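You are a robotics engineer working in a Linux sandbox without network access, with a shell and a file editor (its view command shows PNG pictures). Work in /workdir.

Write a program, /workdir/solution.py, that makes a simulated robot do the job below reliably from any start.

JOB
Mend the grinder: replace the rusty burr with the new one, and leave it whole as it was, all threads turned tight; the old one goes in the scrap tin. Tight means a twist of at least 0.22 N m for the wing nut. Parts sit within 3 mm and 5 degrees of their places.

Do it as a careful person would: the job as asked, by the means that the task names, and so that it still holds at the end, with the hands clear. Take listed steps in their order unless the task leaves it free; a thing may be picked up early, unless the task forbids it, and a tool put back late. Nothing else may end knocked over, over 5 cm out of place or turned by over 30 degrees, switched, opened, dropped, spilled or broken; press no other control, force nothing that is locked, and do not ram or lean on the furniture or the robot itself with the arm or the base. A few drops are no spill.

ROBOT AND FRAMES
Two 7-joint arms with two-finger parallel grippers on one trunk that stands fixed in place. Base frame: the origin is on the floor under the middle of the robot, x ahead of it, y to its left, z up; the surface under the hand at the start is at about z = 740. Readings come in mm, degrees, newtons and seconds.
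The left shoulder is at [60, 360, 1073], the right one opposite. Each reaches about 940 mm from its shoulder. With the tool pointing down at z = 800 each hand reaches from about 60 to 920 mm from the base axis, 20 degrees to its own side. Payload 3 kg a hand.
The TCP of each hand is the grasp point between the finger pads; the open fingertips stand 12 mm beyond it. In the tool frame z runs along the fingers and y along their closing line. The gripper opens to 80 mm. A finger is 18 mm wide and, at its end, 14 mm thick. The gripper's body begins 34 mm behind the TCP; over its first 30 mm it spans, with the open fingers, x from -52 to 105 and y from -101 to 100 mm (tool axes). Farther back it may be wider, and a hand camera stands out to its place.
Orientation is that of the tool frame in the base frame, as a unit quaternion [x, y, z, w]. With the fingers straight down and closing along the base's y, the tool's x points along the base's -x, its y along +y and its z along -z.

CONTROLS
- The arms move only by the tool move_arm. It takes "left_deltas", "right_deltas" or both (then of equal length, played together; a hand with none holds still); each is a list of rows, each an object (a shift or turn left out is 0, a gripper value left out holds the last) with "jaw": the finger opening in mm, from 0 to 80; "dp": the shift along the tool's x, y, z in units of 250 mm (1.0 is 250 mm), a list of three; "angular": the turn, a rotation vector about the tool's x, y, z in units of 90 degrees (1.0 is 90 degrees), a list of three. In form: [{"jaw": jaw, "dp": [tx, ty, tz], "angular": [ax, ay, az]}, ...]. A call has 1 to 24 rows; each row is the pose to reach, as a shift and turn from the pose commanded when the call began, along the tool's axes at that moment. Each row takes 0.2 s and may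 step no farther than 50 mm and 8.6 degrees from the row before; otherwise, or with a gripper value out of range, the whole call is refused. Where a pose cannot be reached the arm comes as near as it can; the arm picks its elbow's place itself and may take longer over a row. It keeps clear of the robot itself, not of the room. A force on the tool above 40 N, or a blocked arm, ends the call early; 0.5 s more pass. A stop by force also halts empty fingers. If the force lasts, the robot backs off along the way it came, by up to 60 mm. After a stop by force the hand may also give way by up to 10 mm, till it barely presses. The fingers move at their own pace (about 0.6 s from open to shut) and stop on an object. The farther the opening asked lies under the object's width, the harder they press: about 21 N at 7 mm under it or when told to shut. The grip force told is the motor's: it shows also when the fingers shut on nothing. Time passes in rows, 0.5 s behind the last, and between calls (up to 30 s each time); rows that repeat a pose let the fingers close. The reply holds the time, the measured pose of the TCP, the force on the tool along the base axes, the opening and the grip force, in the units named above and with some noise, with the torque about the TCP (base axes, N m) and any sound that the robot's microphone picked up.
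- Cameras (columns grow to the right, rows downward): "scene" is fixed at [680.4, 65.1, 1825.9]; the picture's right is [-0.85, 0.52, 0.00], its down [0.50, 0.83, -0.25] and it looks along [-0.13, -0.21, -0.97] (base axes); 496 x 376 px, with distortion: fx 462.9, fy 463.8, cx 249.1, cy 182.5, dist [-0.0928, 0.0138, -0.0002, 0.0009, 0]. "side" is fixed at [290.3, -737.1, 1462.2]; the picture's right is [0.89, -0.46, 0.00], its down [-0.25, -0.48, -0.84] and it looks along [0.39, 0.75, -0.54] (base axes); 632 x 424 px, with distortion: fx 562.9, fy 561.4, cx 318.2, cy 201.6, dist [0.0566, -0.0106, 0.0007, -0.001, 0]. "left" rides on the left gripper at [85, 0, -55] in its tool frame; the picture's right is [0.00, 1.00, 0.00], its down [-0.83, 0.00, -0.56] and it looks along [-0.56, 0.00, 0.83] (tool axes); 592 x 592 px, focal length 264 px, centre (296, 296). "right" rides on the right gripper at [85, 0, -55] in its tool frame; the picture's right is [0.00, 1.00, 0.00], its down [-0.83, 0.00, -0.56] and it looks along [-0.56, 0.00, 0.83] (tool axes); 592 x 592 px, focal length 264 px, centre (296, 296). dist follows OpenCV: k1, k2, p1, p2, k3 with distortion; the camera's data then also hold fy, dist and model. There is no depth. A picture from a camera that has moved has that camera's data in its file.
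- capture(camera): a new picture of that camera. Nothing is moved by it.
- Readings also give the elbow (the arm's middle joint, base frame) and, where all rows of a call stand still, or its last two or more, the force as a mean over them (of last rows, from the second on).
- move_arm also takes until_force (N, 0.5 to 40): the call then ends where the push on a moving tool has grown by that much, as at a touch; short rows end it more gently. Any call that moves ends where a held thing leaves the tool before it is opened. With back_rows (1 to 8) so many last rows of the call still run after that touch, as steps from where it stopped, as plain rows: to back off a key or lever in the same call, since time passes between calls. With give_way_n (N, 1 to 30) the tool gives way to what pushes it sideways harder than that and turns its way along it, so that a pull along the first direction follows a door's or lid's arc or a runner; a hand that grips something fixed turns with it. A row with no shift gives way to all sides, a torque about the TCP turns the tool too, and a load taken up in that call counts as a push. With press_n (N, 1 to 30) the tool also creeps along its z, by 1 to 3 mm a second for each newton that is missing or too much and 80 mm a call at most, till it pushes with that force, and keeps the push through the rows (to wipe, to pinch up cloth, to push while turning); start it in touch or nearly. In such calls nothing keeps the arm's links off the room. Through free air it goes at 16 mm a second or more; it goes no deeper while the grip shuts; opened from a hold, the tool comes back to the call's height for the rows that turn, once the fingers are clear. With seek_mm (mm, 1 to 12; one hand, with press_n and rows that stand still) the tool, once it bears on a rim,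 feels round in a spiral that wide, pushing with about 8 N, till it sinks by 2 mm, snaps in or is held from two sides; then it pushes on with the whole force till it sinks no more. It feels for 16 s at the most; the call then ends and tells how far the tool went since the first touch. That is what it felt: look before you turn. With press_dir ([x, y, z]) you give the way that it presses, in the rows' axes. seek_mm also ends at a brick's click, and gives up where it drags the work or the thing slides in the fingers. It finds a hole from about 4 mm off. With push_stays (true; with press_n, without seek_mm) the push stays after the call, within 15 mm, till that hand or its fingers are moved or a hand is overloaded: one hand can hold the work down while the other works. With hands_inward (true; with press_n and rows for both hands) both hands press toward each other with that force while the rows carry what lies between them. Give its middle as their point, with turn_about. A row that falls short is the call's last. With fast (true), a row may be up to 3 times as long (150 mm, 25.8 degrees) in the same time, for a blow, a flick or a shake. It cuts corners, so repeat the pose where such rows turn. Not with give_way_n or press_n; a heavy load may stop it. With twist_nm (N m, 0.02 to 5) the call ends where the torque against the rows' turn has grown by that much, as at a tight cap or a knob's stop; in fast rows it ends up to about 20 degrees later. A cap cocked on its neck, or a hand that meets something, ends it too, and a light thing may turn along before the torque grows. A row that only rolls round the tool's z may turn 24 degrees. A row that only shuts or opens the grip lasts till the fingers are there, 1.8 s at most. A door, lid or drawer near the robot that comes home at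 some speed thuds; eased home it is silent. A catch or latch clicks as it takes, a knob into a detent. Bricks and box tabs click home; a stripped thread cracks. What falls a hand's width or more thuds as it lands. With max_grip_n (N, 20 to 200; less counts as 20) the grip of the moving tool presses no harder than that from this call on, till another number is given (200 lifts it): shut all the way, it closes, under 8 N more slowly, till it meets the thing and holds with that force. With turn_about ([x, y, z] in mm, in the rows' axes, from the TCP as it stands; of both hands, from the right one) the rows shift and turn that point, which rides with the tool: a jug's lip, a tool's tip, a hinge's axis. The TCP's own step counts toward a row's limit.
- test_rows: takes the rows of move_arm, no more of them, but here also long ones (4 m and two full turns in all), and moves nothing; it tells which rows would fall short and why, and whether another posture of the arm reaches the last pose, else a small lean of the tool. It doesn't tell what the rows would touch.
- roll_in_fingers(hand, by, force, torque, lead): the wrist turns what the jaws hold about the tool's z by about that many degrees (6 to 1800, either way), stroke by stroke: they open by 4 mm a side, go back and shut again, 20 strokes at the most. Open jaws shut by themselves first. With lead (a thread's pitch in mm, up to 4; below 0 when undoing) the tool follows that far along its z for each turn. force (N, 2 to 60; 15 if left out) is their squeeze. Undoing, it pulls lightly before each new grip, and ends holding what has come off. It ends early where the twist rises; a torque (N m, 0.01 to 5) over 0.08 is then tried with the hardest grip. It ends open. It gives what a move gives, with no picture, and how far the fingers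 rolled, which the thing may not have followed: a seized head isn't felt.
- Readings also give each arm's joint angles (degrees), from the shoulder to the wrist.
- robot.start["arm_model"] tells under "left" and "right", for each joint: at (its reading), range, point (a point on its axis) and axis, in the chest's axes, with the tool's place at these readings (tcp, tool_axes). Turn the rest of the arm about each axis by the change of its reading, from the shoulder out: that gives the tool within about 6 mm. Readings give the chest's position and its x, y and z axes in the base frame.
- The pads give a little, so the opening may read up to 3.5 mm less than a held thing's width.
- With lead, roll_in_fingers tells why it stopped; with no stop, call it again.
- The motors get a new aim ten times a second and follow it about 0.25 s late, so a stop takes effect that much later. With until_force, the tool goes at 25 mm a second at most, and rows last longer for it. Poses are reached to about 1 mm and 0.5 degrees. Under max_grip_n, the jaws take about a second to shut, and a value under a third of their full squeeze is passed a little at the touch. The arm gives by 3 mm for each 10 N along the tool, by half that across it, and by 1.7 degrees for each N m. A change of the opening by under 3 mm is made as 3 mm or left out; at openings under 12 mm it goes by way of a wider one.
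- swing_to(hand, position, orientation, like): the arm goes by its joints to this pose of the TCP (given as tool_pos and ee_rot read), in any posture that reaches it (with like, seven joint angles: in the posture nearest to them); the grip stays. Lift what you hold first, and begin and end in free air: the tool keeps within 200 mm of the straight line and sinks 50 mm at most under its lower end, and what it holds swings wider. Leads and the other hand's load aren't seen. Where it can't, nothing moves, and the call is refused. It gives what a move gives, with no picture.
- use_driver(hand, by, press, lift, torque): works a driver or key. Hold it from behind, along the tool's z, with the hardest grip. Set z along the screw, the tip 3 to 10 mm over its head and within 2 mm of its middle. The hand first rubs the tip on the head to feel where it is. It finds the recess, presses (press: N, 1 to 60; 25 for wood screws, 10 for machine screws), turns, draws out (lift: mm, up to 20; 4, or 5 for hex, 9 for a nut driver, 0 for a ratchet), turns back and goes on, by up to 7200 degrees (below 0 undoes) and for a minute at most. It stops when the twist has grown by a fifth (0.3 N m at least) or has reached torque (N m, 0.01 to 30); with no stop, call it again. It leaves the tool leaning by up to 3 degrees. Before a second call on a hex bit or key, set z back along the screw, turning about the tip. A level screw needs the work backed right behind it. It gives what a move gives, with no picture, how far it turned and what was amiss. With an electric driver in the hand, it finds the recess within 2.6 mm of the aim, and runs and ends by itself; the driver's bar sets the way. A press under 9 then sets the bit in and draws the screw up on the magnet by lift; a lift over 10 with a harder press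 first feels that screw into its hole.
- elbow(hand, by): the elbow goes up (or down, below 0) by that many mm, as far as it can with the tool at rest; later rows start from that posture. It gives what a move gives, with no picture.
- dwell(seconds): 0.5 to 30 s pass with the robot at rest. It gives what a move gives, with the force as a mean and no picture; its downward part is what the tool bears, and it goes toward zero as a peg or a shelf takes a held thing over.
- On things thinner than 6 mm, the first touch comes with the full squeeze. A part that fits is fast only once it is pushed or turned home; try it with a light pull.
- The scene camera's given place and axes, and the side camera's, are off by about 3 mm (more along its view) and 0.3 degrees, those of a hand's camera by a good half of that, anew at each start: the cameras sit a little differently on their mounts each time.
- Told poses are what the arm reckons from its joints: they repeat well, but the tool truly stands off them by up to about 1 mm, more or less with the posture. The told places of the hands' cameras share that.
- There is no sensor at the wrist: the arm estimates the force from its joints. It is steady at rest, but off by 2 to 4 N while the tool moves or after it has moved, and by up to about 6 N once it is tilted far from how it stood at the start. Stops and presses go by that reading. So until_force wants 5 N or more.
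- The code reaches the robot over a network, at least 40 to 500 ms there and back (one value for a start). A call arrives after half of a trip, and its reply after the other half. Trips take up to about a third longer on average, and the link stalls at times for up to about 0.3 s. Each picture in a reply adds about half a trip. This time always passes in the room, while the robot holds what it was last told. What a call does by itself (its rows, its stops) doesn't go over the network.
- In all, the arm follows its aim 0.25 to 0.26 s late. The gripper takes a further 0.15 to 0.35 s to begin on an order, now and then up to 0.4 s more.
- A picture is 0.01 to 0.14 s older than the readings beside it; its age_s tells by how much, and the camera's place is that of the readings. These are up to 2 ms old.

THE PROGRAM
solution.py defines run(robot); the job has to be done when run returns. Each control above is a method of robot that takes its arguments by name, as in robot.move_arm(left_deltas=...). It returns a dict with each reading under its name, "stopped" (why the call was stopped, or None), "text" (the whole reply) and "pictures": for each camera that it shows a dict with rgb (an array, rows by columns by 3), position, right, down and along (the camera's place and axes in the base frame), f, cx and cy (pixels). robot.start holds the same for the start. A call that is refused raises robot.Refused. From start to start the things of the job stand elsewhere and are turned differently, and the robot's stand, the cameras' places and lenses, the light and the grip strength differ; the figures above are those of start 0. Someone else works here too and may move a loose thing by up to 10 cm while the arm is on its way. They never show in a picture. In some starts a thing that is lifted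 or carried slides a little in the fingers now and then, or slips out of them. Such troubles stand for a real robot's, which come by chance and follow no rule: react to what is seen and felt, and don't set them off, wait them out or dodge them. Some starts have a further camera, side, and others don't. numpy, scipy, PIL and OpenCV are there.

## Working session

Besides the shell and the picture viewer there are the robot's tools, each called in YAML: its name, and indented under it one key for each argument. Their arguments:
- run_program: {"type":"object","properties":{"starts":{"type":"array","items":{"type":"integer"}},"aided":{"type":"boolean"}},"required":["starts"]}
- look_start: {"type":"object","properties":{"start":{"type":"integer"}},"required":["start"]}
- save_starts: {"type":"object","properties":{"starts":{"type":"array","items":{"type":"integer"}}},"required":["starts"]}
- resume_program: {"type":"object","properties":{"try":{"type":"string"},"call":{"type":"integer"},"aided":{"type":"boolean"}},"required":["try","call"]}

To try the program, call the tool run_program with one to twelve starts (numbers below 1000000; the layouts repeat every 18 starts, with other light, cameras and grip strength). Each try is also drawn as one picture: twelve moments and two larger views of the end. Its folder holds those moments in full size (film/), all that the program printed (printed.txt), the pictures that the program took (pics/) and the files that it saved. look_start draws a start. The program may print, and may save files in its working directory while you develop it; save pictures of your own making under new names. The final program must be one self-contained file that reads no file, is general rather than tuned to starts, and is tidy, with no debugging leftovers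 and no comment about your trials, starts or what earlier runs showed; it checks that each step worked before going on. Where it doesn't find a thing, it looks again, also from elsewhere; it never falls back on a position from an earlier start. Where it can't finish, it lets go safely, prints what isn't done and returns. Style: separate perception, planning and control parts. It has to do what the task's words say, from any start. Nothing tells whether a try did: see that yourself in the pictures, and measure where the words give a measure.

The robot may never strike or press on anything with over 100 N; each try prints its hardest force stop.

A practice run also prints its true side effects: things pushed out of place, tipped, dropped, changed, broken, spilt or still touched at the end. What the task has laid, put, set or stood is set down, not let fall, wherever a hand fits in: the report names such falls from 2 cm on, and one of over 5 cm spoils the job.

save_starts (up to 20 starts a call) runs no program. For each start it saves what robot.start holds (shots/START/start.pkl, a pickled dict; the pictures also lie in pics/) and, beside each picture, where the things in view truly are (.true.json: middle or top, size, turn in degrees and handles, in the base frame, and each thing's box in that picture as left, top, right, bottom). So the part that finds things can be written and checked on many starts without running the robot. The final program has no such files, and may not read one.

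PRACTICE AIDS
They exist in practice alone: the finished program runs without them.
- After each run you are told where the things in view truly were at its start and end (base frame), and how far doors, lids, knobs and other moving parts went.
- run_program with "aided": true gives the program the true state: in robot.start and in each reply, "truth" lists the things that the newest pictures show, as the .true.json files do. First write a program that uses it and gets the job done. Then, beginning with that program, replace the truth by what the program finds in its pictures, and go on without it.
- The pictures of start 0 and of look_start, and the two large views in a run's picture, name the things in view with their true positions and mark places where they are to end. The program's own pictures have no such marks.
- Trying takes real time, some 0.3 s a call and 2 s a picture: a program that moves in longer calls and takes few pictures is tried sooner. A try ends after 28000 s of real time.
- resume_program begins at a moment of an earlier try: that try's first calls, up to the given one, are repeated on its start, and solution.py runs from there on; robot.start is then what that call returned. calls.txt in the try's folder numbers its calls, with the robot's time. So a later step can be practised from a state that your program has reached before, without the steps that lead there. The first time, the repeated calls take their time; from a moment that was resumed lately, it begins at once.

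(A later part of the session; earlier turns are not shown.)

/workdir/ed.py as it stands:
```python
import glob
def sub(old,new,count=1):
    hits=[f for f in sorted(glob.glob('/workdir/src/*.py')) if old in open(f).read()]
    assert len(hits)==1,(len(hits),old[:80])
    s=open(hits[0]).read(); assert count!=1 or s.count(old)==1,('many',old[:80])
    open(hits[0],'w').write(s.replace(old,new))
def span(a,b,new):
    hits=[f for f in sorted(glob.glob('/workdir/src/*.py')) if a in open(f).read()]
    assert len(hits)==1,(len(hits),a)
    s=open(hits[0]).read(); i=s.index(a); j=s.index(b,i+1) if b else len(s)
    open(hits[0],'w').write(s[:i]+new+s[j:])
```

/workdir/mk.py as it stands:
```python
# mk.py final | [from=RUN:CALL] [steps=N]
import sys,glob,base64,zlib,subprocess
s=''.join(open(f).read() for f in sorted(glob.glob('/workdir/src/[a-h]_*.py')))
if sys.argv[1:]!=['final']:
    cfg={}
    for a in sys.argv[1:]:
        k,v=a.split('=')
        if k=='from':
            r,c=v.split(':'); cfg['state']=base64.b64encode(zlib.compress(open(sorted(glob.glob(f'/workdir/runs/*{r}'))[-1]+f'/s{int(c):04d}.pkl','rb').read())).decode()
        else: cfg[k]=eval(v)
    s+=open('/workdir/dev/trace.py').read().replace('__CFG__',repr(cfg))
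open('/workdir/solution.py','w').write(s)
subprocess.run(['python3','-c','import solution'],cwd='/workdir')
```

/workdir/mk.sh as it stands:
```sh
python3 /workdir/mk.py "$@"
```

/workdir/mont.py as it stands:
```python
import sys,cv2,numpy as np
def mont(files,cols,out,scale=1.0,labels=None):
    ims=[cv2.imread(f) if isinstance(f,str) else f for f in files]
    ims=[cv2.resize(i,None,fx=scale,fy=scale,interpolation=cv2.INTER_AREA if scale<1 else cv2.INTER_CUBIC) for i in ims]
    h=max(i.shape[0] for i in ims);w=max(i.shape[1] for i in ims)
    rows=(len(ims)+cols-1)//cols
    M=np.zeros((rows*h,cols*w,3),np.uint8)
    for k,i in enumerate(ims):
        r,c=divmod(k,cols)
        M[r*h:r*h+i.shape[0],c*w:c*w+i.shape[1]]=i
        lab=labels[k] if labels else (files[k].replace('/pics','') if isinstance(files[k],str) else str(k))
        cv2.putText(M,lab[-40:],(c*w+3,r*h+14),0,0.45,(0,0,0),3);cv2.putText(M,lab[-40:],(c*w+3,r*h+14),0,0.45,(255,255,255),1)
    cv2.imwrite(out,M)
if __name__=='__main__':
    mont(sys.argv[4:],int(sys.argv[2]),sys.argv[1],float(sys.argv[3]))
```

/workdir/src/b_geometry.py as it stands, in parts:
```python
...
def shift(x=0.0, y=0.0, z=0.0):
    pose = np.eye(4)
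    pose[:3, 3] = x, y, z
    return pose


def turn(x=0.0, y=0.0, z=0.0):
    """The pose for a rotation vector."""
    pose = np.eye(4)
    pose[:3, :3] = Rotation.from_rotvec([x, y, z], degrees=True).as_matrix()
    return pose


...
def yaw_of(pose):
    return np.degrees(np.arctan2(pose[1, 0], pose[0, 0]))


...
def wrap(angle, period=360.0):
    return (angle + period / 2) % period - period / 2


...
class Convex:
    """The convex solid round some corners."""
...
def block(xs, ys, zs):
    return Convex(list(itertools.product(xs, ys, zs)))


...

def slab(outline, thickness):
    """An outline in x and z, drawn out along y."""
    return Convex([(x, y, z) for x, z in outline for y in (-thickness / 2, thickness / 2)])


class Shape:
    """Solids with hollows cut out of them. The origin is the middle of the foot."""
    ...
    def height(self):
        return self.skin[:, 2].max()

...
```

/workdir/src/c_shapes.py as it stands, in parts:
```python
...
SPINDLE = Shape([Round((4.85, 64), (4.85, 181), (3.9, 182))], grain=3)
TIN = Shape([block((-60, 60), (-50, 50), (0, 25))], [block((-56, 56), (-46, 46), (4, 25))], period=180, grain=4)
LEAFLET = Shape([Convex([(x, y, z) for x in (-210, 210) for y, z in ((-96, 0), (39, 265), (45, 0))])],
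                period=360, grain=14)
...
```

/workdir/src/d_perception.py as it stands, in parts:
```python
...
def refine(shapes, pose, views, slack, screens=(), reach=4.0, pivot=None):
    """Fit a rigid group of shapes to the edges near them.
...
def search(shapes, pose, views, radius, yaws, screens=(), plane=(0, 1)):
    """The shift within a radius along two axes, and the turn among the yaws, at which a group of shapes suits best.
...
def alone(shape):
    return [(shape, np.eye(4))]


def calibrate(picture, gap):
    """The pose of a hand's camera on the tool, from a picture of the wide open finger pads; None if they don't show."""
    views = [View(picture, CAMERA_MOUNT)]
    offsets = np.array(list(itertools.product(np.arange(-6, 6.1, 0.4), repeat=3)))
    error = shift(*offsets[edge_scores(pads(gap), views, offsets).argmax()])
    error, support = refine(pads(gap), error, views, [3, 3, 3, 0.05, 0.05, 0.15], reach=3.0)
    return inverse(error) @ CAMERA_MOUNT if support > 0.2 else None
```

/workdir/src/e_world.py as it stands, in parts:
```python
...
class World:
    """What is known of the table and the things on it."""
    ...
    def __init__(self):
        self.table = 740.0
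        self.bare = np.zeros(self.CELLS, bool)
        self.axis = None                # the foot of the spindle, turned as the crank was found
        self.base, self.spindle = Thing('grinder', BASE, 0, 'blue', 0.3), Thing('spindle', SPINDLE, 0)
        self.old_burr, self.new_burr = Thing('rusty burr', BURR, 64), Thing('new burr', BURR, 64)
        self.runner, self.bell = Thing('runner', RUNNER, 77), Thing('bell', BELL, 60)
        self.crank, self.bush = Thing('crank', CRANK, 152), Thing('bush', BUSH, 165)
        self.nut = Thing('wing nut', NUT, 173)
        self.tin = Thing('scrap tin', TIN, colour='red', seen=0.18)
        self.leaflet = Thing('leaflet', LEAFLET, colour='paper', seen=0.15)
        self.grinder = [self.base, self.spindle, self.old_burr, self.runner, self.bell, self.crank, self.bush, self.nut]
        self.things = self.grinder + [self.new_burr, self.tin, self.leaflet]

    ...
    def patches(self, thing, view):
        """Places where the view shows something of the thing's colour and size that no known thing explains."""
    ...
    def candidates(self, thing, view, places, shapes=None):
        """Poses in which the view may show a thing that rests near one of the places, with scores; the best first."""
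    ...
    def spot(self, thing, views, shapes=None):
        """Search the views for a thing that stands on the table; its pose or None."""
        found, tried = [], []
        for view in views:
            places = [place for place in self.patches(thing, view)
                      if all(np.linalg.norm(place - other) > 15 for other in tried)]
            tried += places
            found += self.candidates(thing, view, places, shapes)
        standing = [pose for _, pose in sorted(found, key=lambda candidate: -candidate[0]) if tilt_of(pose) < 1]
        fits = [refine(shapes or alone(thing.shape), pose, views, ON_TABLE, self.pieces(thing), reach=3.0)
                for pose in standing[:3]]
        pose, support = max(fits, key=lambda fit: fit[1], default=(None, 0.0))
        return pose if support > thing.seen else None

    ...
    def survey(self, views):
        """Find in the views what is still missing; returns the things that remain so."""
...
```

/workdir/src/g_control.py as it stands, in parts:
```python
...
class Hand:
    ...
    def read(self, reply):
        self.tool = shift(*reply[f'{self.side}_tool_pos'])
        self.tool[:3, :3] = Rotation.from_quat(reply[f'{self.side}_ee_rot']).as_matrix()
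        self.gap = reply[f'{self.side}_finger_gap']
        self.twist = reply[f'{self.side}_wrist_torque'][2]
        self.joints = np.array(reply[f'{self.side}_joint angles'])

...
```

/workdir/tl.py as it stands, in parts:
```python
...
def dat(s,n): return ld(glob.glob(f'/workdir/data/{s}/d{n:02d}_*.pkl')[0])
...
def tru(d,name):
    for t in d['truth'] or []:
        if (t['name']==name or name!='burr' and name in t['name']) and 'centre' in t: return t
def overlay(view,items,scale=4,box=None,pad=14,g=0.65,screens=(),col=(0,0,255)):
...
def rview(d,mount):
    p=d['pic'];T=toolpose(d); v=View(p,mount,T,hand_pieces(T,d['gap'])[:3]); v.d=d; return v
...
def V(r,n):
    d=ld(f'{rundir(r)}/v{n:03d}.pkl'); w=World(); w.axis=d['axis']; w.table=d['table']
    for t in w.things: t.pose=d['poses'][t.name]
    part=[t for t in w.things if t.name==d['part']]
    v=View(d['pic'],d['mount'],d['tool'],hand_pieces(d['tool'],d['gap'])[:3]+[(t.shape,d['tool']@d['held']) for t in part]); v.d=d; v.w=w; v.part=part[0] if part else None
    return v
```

```bash
cd /workdir && cat tl.py | head -60; cat sv.py; cat t2.py; grep -n "LOOK\|FOLLOW scrap" runs/023_start36/log.txt | sed -n 1,6p; grep -B3 "FOLLOW scrap" runs/023_start36/log.txt | cut -c1-80
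```

```text
import sys,glob,pickle,cv2,numpy as np
np.set_printoptions(suppress=True,precision=2,linewidth=200)
from mont import mont
from vis import gam
for f in sorted(glob.glob('/workdir/src/[a-h]_*.py')): exec(compile(open(f).read(),f,'exec'))
def ld(f):
    d=pickle.load(open(f,'rb')); d['pic']['rgb']=cv2.imdecode(d['pic']['png'],1); return d
def dat(s,n): return ld(glob.glob(f'/workdir/data/{s}/d{n:02d}_*.pkl')[0])
def toolpose(d):
    T=np.eye(4); T[:3,:3]=Rotation.from_quat(d['q']).as_matrix(); T[:3,3]=d['p']; return T
def campose(p):
    T=np.eye(4); T[:3,:3]=Rotation.from_matrix(np.c_[p['right'],p['down'],p['along']]).as_matrix(); T[:3,3]=p['position']; return T
def tru(d,name):
    for t in d['truth'] or []:
        if (t['name']==name or name!='burr' and name in t['name']) and 'centre' in t: return t
def overlay(view,items,scale=4,box=None,pad=14,g=0.65,screens=(),col=(0,0,255)):
    allp=[]
    for i,(sh,po) in enumerate(items):
        p,_=view.outline(sh,po,[x for j,x in enumerate(items) if j!=i]+list(screens),pixels_apart=2.5)
        allp.append(view.project(carry(po,p)))
    P=np.vstack(allp); H,W=view.image.shape[:2]
    if len(P)==0: P=np.array([[W/2,H/2]])
    if box is None:
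        lo=np.maximum(P.min(0)-pad,0).astype(int); hi=np.minimum(P.max(0)+pad,[W,H]).astype(int)
    else: lo,hi=np.array(box[:2]),np.array(box[2:])
    if scale>30: scale=scale/max(hi-lo)
    im=cv2.resize(gam(view.image[lo[1]:hi[1],lo[0]:hi[0],::-1],g),None,fx=scale,fy=scale,interpolation=cv2.INTER_CUBIC)
    for x,y in (P-lo+0.5)*scale-0.5: cv2.circle(im,(int(round(x*8)),int(round(y*8))),8,col,-1,cv2.LINE_AA,3)
    return im[::-1,::-1].copy()
c_,s_=0.8262,0.5635
NOM=np.eye(4);NOM[:3,:3]=Rotation.from_matrix(np.c_[[0,1,0],[-c_,0,-s_],[-s_,0,c_]]).as_matrix();NOM[:3,3]=85,0,-55
_off={}
def toolat(s,d):
    if s not in _off:
        ds=[dat(s,n) for n in range(4,19)]
        E=[(campose(x['pic']),toolpose(x)@NOM) for x in ds]
        _off[s]=np.median([a[:3,3]-b[:3,3] for a,b in E],0),np.median([rotation_vector(a@inverse(b)) for a,b in E],0)
    C=campose(d['pic']); C=placed(turn(*-_off[s][1])@C,C[:3,3]-_off[s][0])
    return C@inverse(NOM)
def mkview(s,n,mount=NOM):
    d=dat(s,n);p=d['pic'];T=toolat(s,d)
    v=View(p,mount,T); v.d=d; return v
def piece_shifts(shape,obs,reach=2.0):
    """obs: (view,pose,screens). Per edge piece: how it should move."""
    for si,solid in enumerate(shape.solids+shape.hollows):
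        if isinstance(solid,Round):
            pieces=[(f'rim r{r} z{z}',*solid.circle(r,z,0.7),'rim') for r,z in zip(solid.radii,solid.heights)] if not solid.smooth else []
        else: pieces=[(f'{a} {b}',*[(along_line(a,b,0.7)),np.tile(unit(b-a),(len(along_line(a,b,0.7)),1))],'line') for a,b in solid.creases]
        for name,P,D,kind in pieces:
            if kind=='rim': B=[unit((P-solid.centre)*[1,1,0]),np.tile([0,0,1.],(len(P),1))]
            else: B=[np.tile(e,(len(P),1)) for e in np.eye(3)]
            A=[];y=[];W=[]
            for v,po,scr in obs:
                ok=v.shows(carry(po,P),[(shape,po),*scr])
                if ok.sum()<2: continue
                px,nn=v.normals(carry(po,P[ok]),D[ok]@po[:3,:3].T)
                o,w=v.steps(px,nn,reach); l=w*np.exp(-0.5*(o/1.5)**2); k=l.argmax(1); i=np.arange(len(k))
                A.append(np.transpose([((v.project(carry(po,P[ok]+0.1*b[ok]))-px)*nn).sum(1)*10 for b in B])); y.append(o[i,k]); W.append(w[i,k])
            if not A: continue
            A=np.vstack(A);y=np.concatenate(y);W0=np.concatenate(W);W=W0
# sv.py run n n n ... [-o overlay] [-s scale] [-f full]
from tl import *
a=sys.argv[2:]; ov='-o' in a; full='-f' in a; sc=float(a[a.index('-s')+1]) if '-s' in a else 0.9
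ns=[]
for x in a:
    if x.startswith('-'): break
    ns+=range(int(x.split('-')[0]),int(x.split('-')[-1])+1)
ims=[];lab=[]
for n in ns:
    v=V(sys.argv[1],n); box=(0,0,592,592) if full else (116,130,476,500)
    items=v.w.pieces()+v.screens[3:] if ov else [(BUSH,shift(z=-5000))]
    v.screens=v.screens[:3]
    ims.append(overlay(v,items,sc,box=box,g=0.8)); lab.append(f"{n} {v.d['tag']}")
mont(ims,min(len(ims),int(1500/ims[0].shape[1])),'v/a.png',1,lab)
from tl import *
import time
import tl
_r=refine
def rf(*a,**k):
    p,s=_r(*a,**k); LOG.append(round(float(s),2)); return p,s
tl.refine=rf
ims=[];W={}
for s in map(int,sys.argv[1:]):
    LOG=[]
    ds=[dat(s,n) for n in (1,2,3)]; t=time.time()
    m=calibrate(ds[0]['pic'],ds[0]['gap']); vs=[rview(d,m) for d in ds]
    w=World(); miss=w.survey(vs)
    def T(n): return ([x for x in [tru(d,n) for d in ds+[dat(s,4)]] if x]+[dict(centre=[0,0,0],yaw=0)])[0]
    print(s,[x.name for x in miss],'%.1fs'%(time.time()-t),end=' ')
    if not miss: print('G',w.nut.middle-T('nut')['centre'],'%.1f %.1f'%(yaw_of(w.base.pose),yaw_of(w.crank.pose)),'B',w.new_burr.middle-T('burr')['centre'],'T',w.tin.middle-T('tin')['centre'],'%.1f'%wrap(yaw_of(w.tin.pose)-T('tin')['yaw'],180),'L',w.leaflet.pose[:2,3],'%.0f'%yaw_of(w.leaflet.pose),end='')
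    print(LOG,flush=True)
    ims.append(overlay(vs[2],w.pieces(),1.3,box=(200,200,592,520)))
    pickle.dump(dict(poses={t.name:t.pose for t in w.things},bare=w.bare,table=w.table),open(f'data/{s}/world.pkl','wb'))
mont(ims,3,'v/a.png')
4:c3 7s   LOOK 1
6:c5 11s   LOOK 2
8:c7 14s   LOOK 3
15:c9 34s   LOOK 4
18:c11 38s   LOOK 5
22:c13 43s   LOOK 6
c200 524s   lay.look_from.travel r [600.3 110.3 787.8] y80 l0 e [-0.  -0.7 -0. ]
c201 524s   LOOK 29
c201 524s   HELD rusty burr [0.45, 0.47] [ 0.8 -0.   0.4] [-0.2 -0.2  0.1] err [
c201 524s   FOLLOW scrap tin True 0.19 [608.3 127.1 739.9] y32.7 t0.0 
```

```bash
cd /workdir && sed -n 60,100p tl.py; cat > t4.py <<'EOF'
from tl import *
ims=[]
for run,ns in (('023_start36',(1,2,3,5,29)),('023_start37',(3,))):
  for n in ns:
    v=V(run,n); t=[x for x in v.d['truth'] if 'tin' in x['name']]
    if not t: continue
    t=t[0]; c=t.get('centre') or t.get('top'); P=shift(c[0],c[1],740)@turn(z=t['yaw'])
    v.screens=v.screens[:3]
    ims.append(overlay(v,[(TIN,P)],400,g=0.8,pad=25)); print(n,t)
mont(ims,3,'v/a.png')
EOF
python3 t4.py
```

```text
            A=np.vstack(A);y=np.concatenate(y);W0=np.concatenate(W);W=W0
            for it in range(5):
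                H=A.T@(A*W[:,None])+np.eye(A.shape[1])*0.02*W.sum(); x=np.linalg.solve(H,A.T@(W*y)); r=y-A@x; W=W0/(1+(r/0.5)**2)
            print(f'  {si} {name:55s} n={len(y):4d} w={W0.mean():.2f} move',x,'rms %.2f'%np.sqrt((W*r*r).sum()/W.sum()))
def rview(d,mount):
    p=d['pic'];T=toolpose(d); v=View(p,mount,T,hand_pieces(T,d['gap'])[:3]); v.d=d; return v
def err(mount): return np.r_[mount[:3,3],rotation_vector(mount@inverse(CAMERA_MOUNT))]
def world(s):
    W=pickle.load(open(f'/workdir/data/{s+18}/world.pkl','rb')); w=World(); w.bare=W['bare']; w.table=740
    for t in w.things:
        t.pose=W['poses'][t.name].copy(); t.pose[2,3]+=740-W['table']
    w.axis=w.spindle.pose
    return w
def why(w,arm,tool,gap,near=()):
    out=[]; hp=hand_pieces(tool,gap); j=arm.solve(tool)
    if j is None: out.append('noIK')
    for th in w.obstacles():
        pts=carry(th.pose,th.shape.skin)
        for nm,(sh,po) in zip(('f1','f2','palm','wrist'),hp):
            for m in (-1,1,3,6,10):
                if sh.touches(carry(inverse(po),pts),m) and not (th in near and m>1): out.append(f'{nm}-{th.name}<{m}'); break
        if j is not None:
            d=cdist(arm.links(j),pts).min()-arm.LINK
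            if d<10: out.append(f'link-{th.name} {d:.0f}')
    return out
def rundir(r): return r if '/' in r else sorted(glob.glob(f'/workdir/runs/*{r}'))[-1]
def V(r,n):
    d=ld(f'{rundir(r)}/v{n:03d}.pkl'); w=World(); w.axis=d['axis']; w.table=d['table']
    for t in w.things: t.pose=d['poses'][t.name]
    part=[t for t in w.things if t.name==d['part']]
    v=View(d['pic'],d['mount'],d['tool'],hand_pieces(d['tool'],d['gap'])[:3]+[(t.shape,d['tool']@d['held']) for t in part]); v.d=d; v.w=w; v.part=part[0] if part else None
    return v
1 {'name': 'scrap tin', 'top': [597.0, 129.0, 744.0], 'size': [108.0, 88.0], 'yaw': -57.0}
2 {'name': 'scrap tin', 'centre': [597.0, 129.0, 752.0], 'size': [120.0, 100.0, 25.0], 'yaw': -57.0, 'tilt': 0, 'foot_top_z': [740.0, 765.0]}
3 {'name': 'scrap tin', 'centre': [597.0, 129.0, 752.0], 'size': [120.0, 100.0, 25.0], 'yaw': -57.0, 'tilt': 0, 'foot_top_z': [740.0, 765.0]}
5 {'name': 'scrap tin', 'centre': [597.0, 129.0, 752.0], 'size': [120.0, 100.0, 25.0], 'yaw': -57.0, 'tilt': 0, 'foot_top_z': [740.0, 765.0]}
29 {'name': 'scrap tin', 'centre': [597.0, 129.0, 752.0], 'size': [120.0, 100.0, 25.0], 'yaw': -57.0, 'tilt': 0, 'foot_top_z': [740.0, 765.0]}
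3 {'name': 'scrap tin', 'centre': [660.0, 108.0, 752.0], 'size': [120.0, 100.0, 25.0], 'yaw': -93.0, 'tilt': 0, 'foot_top_z': [740.0, 765.0]}
```

View /workdir/v/a.png

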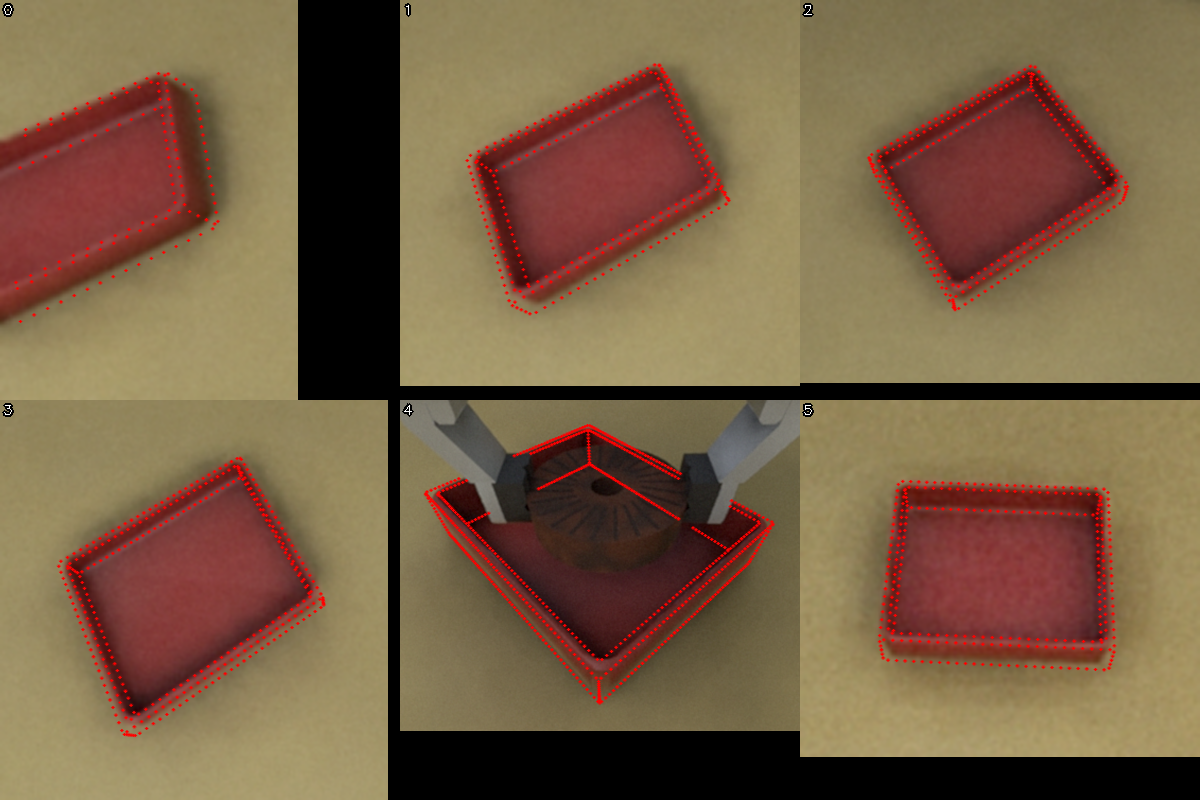

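```bash
cd /workdir && cat > t4.py <<'EOF'
from tl import *
import re
ims=[]
def tinviews():
  for d in sorted(glob.glob('runs/02[23]_start*')):
    L=open(d+'/log.txt').read().split('\n')
    ns=[]; last=None
    for l in L:
        m=re.search(r'LOOK (\d+)',l)
        if m: last=int(m[1])
        if 'FOLLOW scrap' in l: ns.append(last)
    yield d,ns
if __name__=='__main__':
  for d,ns in list(tinviews())[4:8]:
    v=V(d,ns[0]); t=[x for x in v.d['truth'] if 'tin' in x['name']][0]; c=t.get('centre') or t.get('top'); P=shift(c[0],c[1],740)@turn(z=t['yaw'])
    ims.append(overlay(v,[(TIN,P)],700,g=0.6,pad=15,col=(0,255,0)))
  mont(ims,2,'v/a.png')
EOF
python3 t4.py
```

```text
(no output)
```

View /workdir/v/a.png

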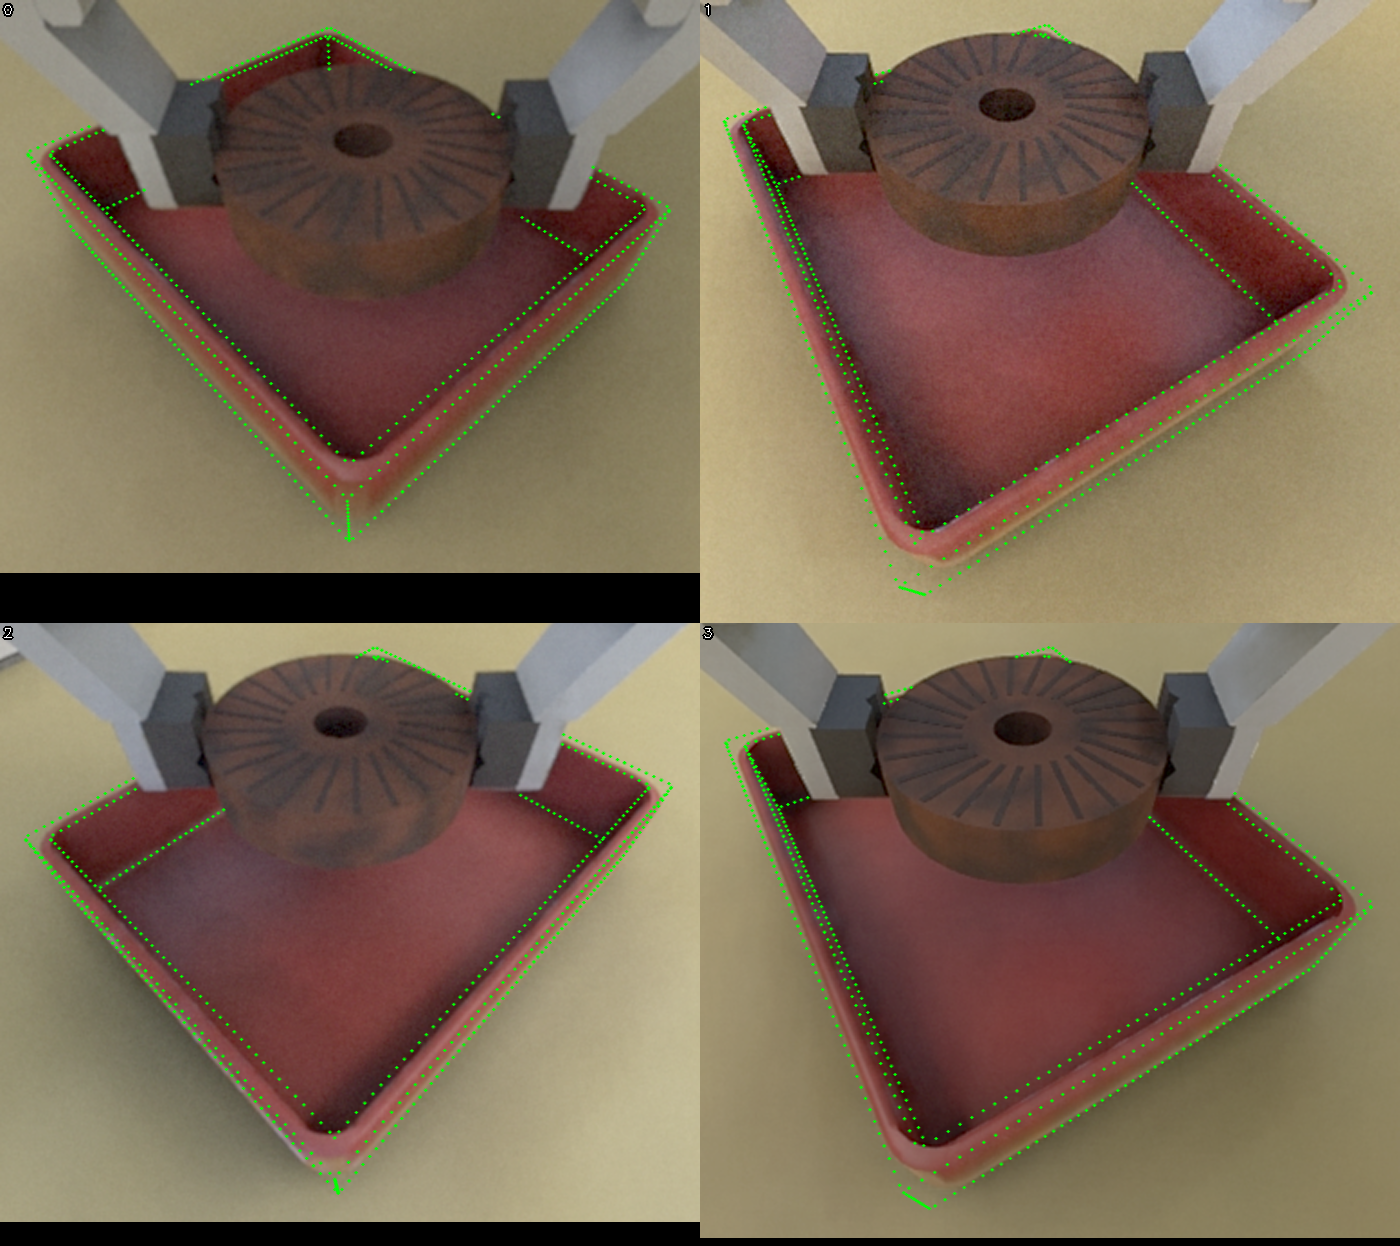

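```bash
cd /workdir && cat > t5.py <<'EOF'
from t4 import *
obs=[]
for d,ns in tinviews():
    vs=[V(d,n) for n in (2,3,ns[0])]
    t=[x for v in vs for x in v.d['truth'] if 'tin' in x['name']][0]; c=t.get('centre') or t.get('top'); P=shift(c[0],c[1],740)@turn(z=t['yaw'])
    obs+=[(vs[:2],P),(vs[2:],P)]
def tin(p):
    top,foot,h,inn,infoot,floor,ch=p
    def ring(i,z,c): return [(sx*(60-i-a),sy*(50-i-b),z) for sx in (-1,1) for sy in (-1,1) for a,b in ((c,0),(0,c))]
    return Shape([Convex(ring(foot,0,ch)+ring(top,h,ch))],[Convex(ring(infoot,floor,ch*.6)+ring(inn,h,ch*.6))],period=180,grain=4)
def ev(sh,det=False):
    r=[refine(alone(sh),P,vs,ON_TABLE,reach=3.0) for vs,P in obs]
    s=np.array([x[1] for x in r]); e=np.array([np.linalg.norm((x[0]-P)[:2,3]) for x,(vs,P) in zip(r,obs)])
    if det: print(s[::2],s[1::2],e[::2],e[1::2],sep='\n')
    return s.mean()
print(ev(TIN,True))
p=np.array([1,2,24,5,5,4,4.]); best=ev(tin(p)); print(best,flush=True)
for st in (1,1,0.5):
  for i in range(7):
    for sg in (1,-1):
        q=p.copy(); q[i]+=sg*st; s=ev(tin(q))
        if s>best: best,p=s,q; break
  print(p,best,flush=True)
ev(tin(p),True)
EOF
time timeout 570 python3 t5.py
```

```text
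[0.41 0.36 0.35 0.37 0.39 0.32 0.4  0.35 0.4  0.35 0.37 0.37 0.36]
[0.32 0.19 0.34 0.39 0.2  0.27 0.38 0.24 0.33 0.28 0.35 0.28 0.33]
[0.77 3.8  3.15 2.08 4.06 2.41 5.15 4.   4.25 3.19 2.72 1.53 3.43]
[0.8  1.13 0.34 0.94 0.38 0.26 0.6  0.64 0.88 1.49 0.92 1.04 0.6 ]
0.33488539637741915
0.3665093552772452
[ 2.  1. 25.  6.  4.  5.  4.] 0.40150356909997004
[ 1.  1. 25.  7.  4.  5.  4.] 0.4142911679499907
[ 1.   1.  24.5  7.5  3.5  4.5  4.5] 0.4250820050730508
[0.49 0.51 0.49 0.47 0.47 0.52 0.49 0.48 0.51 0.37 0.52 0.51 0.46]
[0.32 0.27 0.27 0.37 0.31 0.41 0.39 0.28 0.41 0.43 0.4  0.44 0.47]
[0.96 3.22 2.27 2.52 3.03 2.35 3.95 3.99 3.76 3.04 2.6  2.12 3.45]
[0.91 1.05 1.13 0.47 1.49 0.95 1.51 0.88 0.57 0.45 0.6  0.52 0.96]
real	0m41.262s
user	0m41.152s
sys	0m0.209s
```

```bash
cd /workdir && python3 - <<'EOF'
from ed import *
sub("""TIN = Shape([block((-60, 60), (-50, 50), (0, 25))], [block((-56, 56), (-46, 46), (4, 25))], period=180, grain=4)
""","""TIN = Shape([chamfered((118, 98, 0), (118, 98, 24.5))], [chamfered((112, 92, 4), (106, 86, 24.5))], period=180, grain=4)
""")
sub('''def slab(outline, thickness):''','''def chamfered(*levels):
    """A box with its upright edges cut off; each level is a length, a width and a height."""
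    return Convex([(x * (length / 2 - a), y * (width / 2 - b), height) for length, width, height in levels
                   for x in (-1, 1) for y in (-1, 1) for a, b in ((4, 0), (0, 4))])


def slab(outline, thickness):''')
span("        found, tried = [], []\n","        standing = [","""        found = [each for view in views for each in self.candidates(thing, view, self.patches(thing, view), shapes)]
""")
sub("for pose in standing[:3]]","for pose in standing[:5]]")
sub("colour='red', seen=0.18","colour='red', seen=0.22")
EOF
cat > t6.py <<'EOF'
from tl import *
import time,tl
_r=refine
def rf(*a,**k):
    p,s=_r(*a,**k); LOG.append(round(float(s),2)); return p,s
tl.refine=rf
for d in sys.argv[1:]:
    LOG=[]; t=time.time()
    if d.isdigit():
        ds=[dat(int(d),n) for n in (1,2,3)]; m=calibrate(ds[0]['pic'],ds[0]['gap']); vs=[rview(x,m) for x in ds]; ds.append(dat(int(d),4))
    else:
        vs=[V(d,n) for n in (1,2,3)]; ds=[v.d for v in vs]+[V(d,4).d]
    w=World(); miss=w.survey(vs)
    def T(n): return ([x for x in [tru(d,n) for d in ds] if x]+[dict(centre=[0,0,0],yaw=0)])[0]
    print(d[-7:],[x.name for x in miss],'%.0fs'%(time.time()-t),end=' ')
    if not miss: print('G %.1f B %.1f T %.1f %.1f'%(np.linalg.norm(w.nut.middle-T('nut')['centre']),np.linalg.norm(w.new_burr.middle-T('burr')['centre']),np.linalg.norm(w.tin.middle-T('tin')['centre']),wrap(yaw_of(w.tin.pose)-T('tin')['yaw'],180)),end=' ')
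    print(*LOG,flush=True)
EOF
(timeout 570 python3 t6.py runs/02[23]_start* > o1.txt 2>&1 &) ; timeout 570 python3 t6.py $(seq 18 35) > o2.txt 2>&1; cat o1.txt o2.txt
```

```text
start10 [] 15s G 0.7 B 1.2 T 1.2 -0.4 0.59 0.6 0.6 0.65 0.76 0.51 0.48 0.48 0.48 0.7 0.69 0.24 0.28 0.19
start11 [] 11s G 2.8 B 2.1 T 3.3 -0.6 0.59 0.57 0.56 0.6 0.7 0.58 0.48 0.47 0.48 0.8 0.8 0.8 0.25 0.23
start13 [] 12s G 2.4 B 2.8 T 2.4 0.2 0.56 0.58 0.58 0.63 0.74 0.53 0.49 0.49 0.23 0.8 0.8 0.8 0.8 0.35
start14 [] 17s G 1.0 B 0.8 T 2.3 -0.4 0.56 0.55 0.56 0.63 0.72 0.49 0.45 0.45 0.45 0.73 0.73 0.73 0.28 0.17
start36 [] 16s G 1.4 B 1.5 T 3.1 0.4 0.47 0.47 0.47 0.51 0.54 0.35 0.42 0.42 0.21 0.66 0.66 0.66 0.24 0.2
start37 [] 15s G 1.8 B 1.4 T 2.8 0.8 0.56 0.55 0.56 0.62 0.76 0.56 0.48 0.48 0.48 0.74 0.74 0.74 0.28 0.25
start38 [] 16s G 2.1 B 2.7 T 3.7 -0.4 0.55 0.54 0.55 0.62 0.74 0.53 0.44 0.43 0.44 0.72 0.73 0.72 0.23 0.22
start39 [] 15s G 2.3 B 2.7 T 4.1 -0.7 0.52 0.52 0.52 0.59 0.69 0.52 0.46 0.46 0.45 0.73 0.72 0.72 0.31 0.12
start40 [] 14s G 2.0 B 2.1 T 3.9 -0.5 0.55 0.55 0.55 0.6 0.7 0.51 0.46 0.46 0.35 0.76 0.77 0.76 0.28 0.28
start41 [] 16s G 1.5 B 3.2 T 3.5 -0.9 0.45 0.45 0.45 0.5 0.53 0.45 0.38 0.38 0.37 0.63 0.64 0.15 0.13 0.18
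start42 [] 15s G 1.5 B 1.1 T 2.9 -0.2 0.58 0.56 0.58 0.65 0.75 0.46 0.48 0.48 0.48 0.8 0.8 0.8 0.32 0.15
start43 [] 15s G 1.2 B 1.2 T 2.2 -0.1 0.54 0.55 0.55 0.6 0.71 0.59 0.47 0.47 0.47 0.74 0.74 0.74 0.32 0.32
start44 [] 14s G 2.6 B 1.5 T 4.0 0.2 0.58 0.57 0.57 0.63 0.71 0.6 0.45 0.45 0.45 0.73 0.73 0.73 0.19 0.32
18 [] 18s G 3.0 B 3.1 T 3.3 -0.3 0.39 0.48 0.49 0.49 0.22 0.54 0.63 0.41 0.46 0.46 0.21 0.67 0.68 0.68 0.28 0.23
19 [] 13s G 1.6 B 1.4 T 2.8 0.6 0.31 0.49 0.49 0.49 0.52 0.58 0.57 0.39 0.39 0.38 0.66 0.65 0.66 0.65 0.27
20 [] 16s G 1.4 B 1.4 T 2.2 -0.5 0.4 0.59 0.59 0.59 0.67 0.78 0.64 0.51 0.51 0.5 0.82 0.82 0.82 0.31 0.3
21 [] 17s G 3.5 B 3.8 T 5.1 -0.1 0.33 0.51 0.52 0.52 0.6 0.7 0.49 0.44 0.45 0.33 0.69 0.7 0.7 0.69 0.24
22 [] 15s G 2.6 B 3.1 T 3.1 -0.2 0.37 0.59 0.6 0.6 0.66 0.77 0.28 0.48 0.48 0.4 0.8 0.79 0.8 0.3 0.2
23 [] 16s G 0.7 B 1.0 T 1075.3 50.9 0.39 0.55 0.55 0.56 0.61 0.69 0.63 0.49 0.49 0.49 0.72 0.41 0.71 0.27 0.13
24 [] 16s G 1.9 B 1.9 T 1089.2 -89.0 0.31 0.53 0.53 0.53 0.6 0.72 0.48 0.45 0.45 0.45 0.76 0.77 0.76 0.19 0.15
25 [] 14s G 1.8 B 0.9 T 2.8 -0.0 0.34 0.57 0.56 0.57 0.62 0.72 0.65 0.47 0.47 0.47 0.76 0.76 0.76 0.76 0.21
26 [] 14s G 1.7 B 0.8 T 3.4 0.4 0.36 0.59 0.59 0.59 0.65 0.75 0.55 0.48 0.48 0.48 0.8 0.8 0.81 0.33 0.26
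27 [] 13s G 2.4 B 1.8 T 1086.3 -79.7 0.32 0.54 0.53 0.54 0.57 0.66 0.48 0.42 0.42 0.41 0.73 0.72 0.73 0.73 0.2
28 [] 14s G 1.7 B 1.5 T 1070.0 -80.0 0.29 0.51 0.51 0.52 0.56 0.66 0.44 0.42 0.41 0.41 0.63 0.62 0.24 0.2 0.2
29 [] 13s G 3.0 B 2.6 T 4.5 -0.5 0.3 0.53 0.52 0.53 0.54 0.6 0.53 0.41 0.41 0.4 0.65 0.65 0.65 0.26 0.18
30 [] 16s G 0.7 B 1.4 T 1085.4 -65.1 0.31 0.49 0.49 0.49 0.53 0.54 0.4 0.38 0.39 0.37 0.64 0.64 0.65 0.19 0.14
31 [] 13s G 0.9 B 0.8 T 2.3 0.3 0.38 0.61 0.62 0.62 0.67 0.76 0.56 0.49 0.49 0.24 0.87 0.87 0.86 0.86 0.29
32 [] 17s G 1.6 B 1.7 T 3.4 -0.5 0.36 0.55 0.54 0.54 0.62 0.71 0.42 0.49 0.49 0.48 0.78 0.79 0.78 0.19 0.13
33 [] 15s G 0.7 B 1.2 T 0.6 -0.4 0.37 0.63 0.63 0.62 0.69 0.79 0.71 0.51 0.52 0.83 0.83 0.83 0.31 0.24
34 [] 17s G 2.2 B 2.1 T 3.3 -0.3 0.35 0.56 0.57 0.55 0.63 0.74 0.53 0.5 0.5 0.5 0.77 0.78 0.77 0.2 0.23
35 [] 17s G 1.1 B 1.0 T 2.1 0.2 0.38 0.57 0.59 0.58 0.66 0.73 0.56 0.49 0.49 0.49 0.84 0.84 0.84 0.32 0.29
```

```bash
cd /workdir && grep -h -H "TROUBLE" runs/019*/log.txt runs/02*/log.txt | sed 's/runs.//;s/.log.txt:c[0-9]* [0-9]*s//' | grep -v "slipped out" | sort | uniq -c | cut -c1-140; echo; grep -c "slipped out" runs/019*/log.txt runs/02*/log.txt | sed 's/runs.//;s/.log.txt//' | tr '\n' ' '
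```

```text
     10 019_start1 TROUBLE the wing nut is not to be seen
      1 019_start2 TROUBLE no hand can get at the bush
      1 020_start1 TROUBLE the hand was held up on its way
      1 020_start1 TROUBLE the new burr is not where it was
      1 020_start1 TROUBLE the rusty burr has shifted in the fingers
      1 020_start2 TROUBLE the hand was held up on its way
      1 020_start6 TROUBLE the fingers did not get a proper hold
      1 020_start6 TROUBLE the hand was held up on its way
      1 020_start8 TROUBLE the hand was held up on its way
      9 021_start10 TROUBLE the hand was held up on its way
     30 021_start11 TROUBLE the hand was held up on its way
      1 021_start12 TROUBLE the rusty burr has shifted in the fingers
     10 021_start13 TROUBLE the hand was held up on its way
      1 021_start13 TROUBLE the rusty burr has shifted in the fingers
     10 021_start14 TROUBLE the crank is not where it was
      1 021_start14 TROUBLE the new burr is not where it was
      1 021_start15 TROUBLE the crank is not where it was
      1 021_start16 TROUBLE the bush had shifted
      1 021_start16 TROUBLE the crank is not where it was
      1 022_start10 TROUBLE the rusty burr has shifted in the fingers
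      1 022_start14 TROUBLE the hand was held up on its way

019_start0:3 019_start1:0 019_start2:1 019_start3:0 020_start1:0 020_start2:4 020_start4:3 020_start6:0 020_start7:0 020_start8:2 021_start10:1 021_start11:1 021_start12:0 021_start13:0 021_start14:0 021_start15:0 021_start16:0 021_start17:0 022_start10:0 022_start11:2 022_start13:0 022_start14:0 023_start36:0 023_start37:0 023_start38:0 023_start39:0 023_start40:0 023_start41:0 023_start42:4 023_start43:0 023_start44:0 
```

```bash
cd /workdir && sh mk.sh && grep -n '.\{121,\}' src/*.py | cut -c1-150
```

```text
(no output)
```

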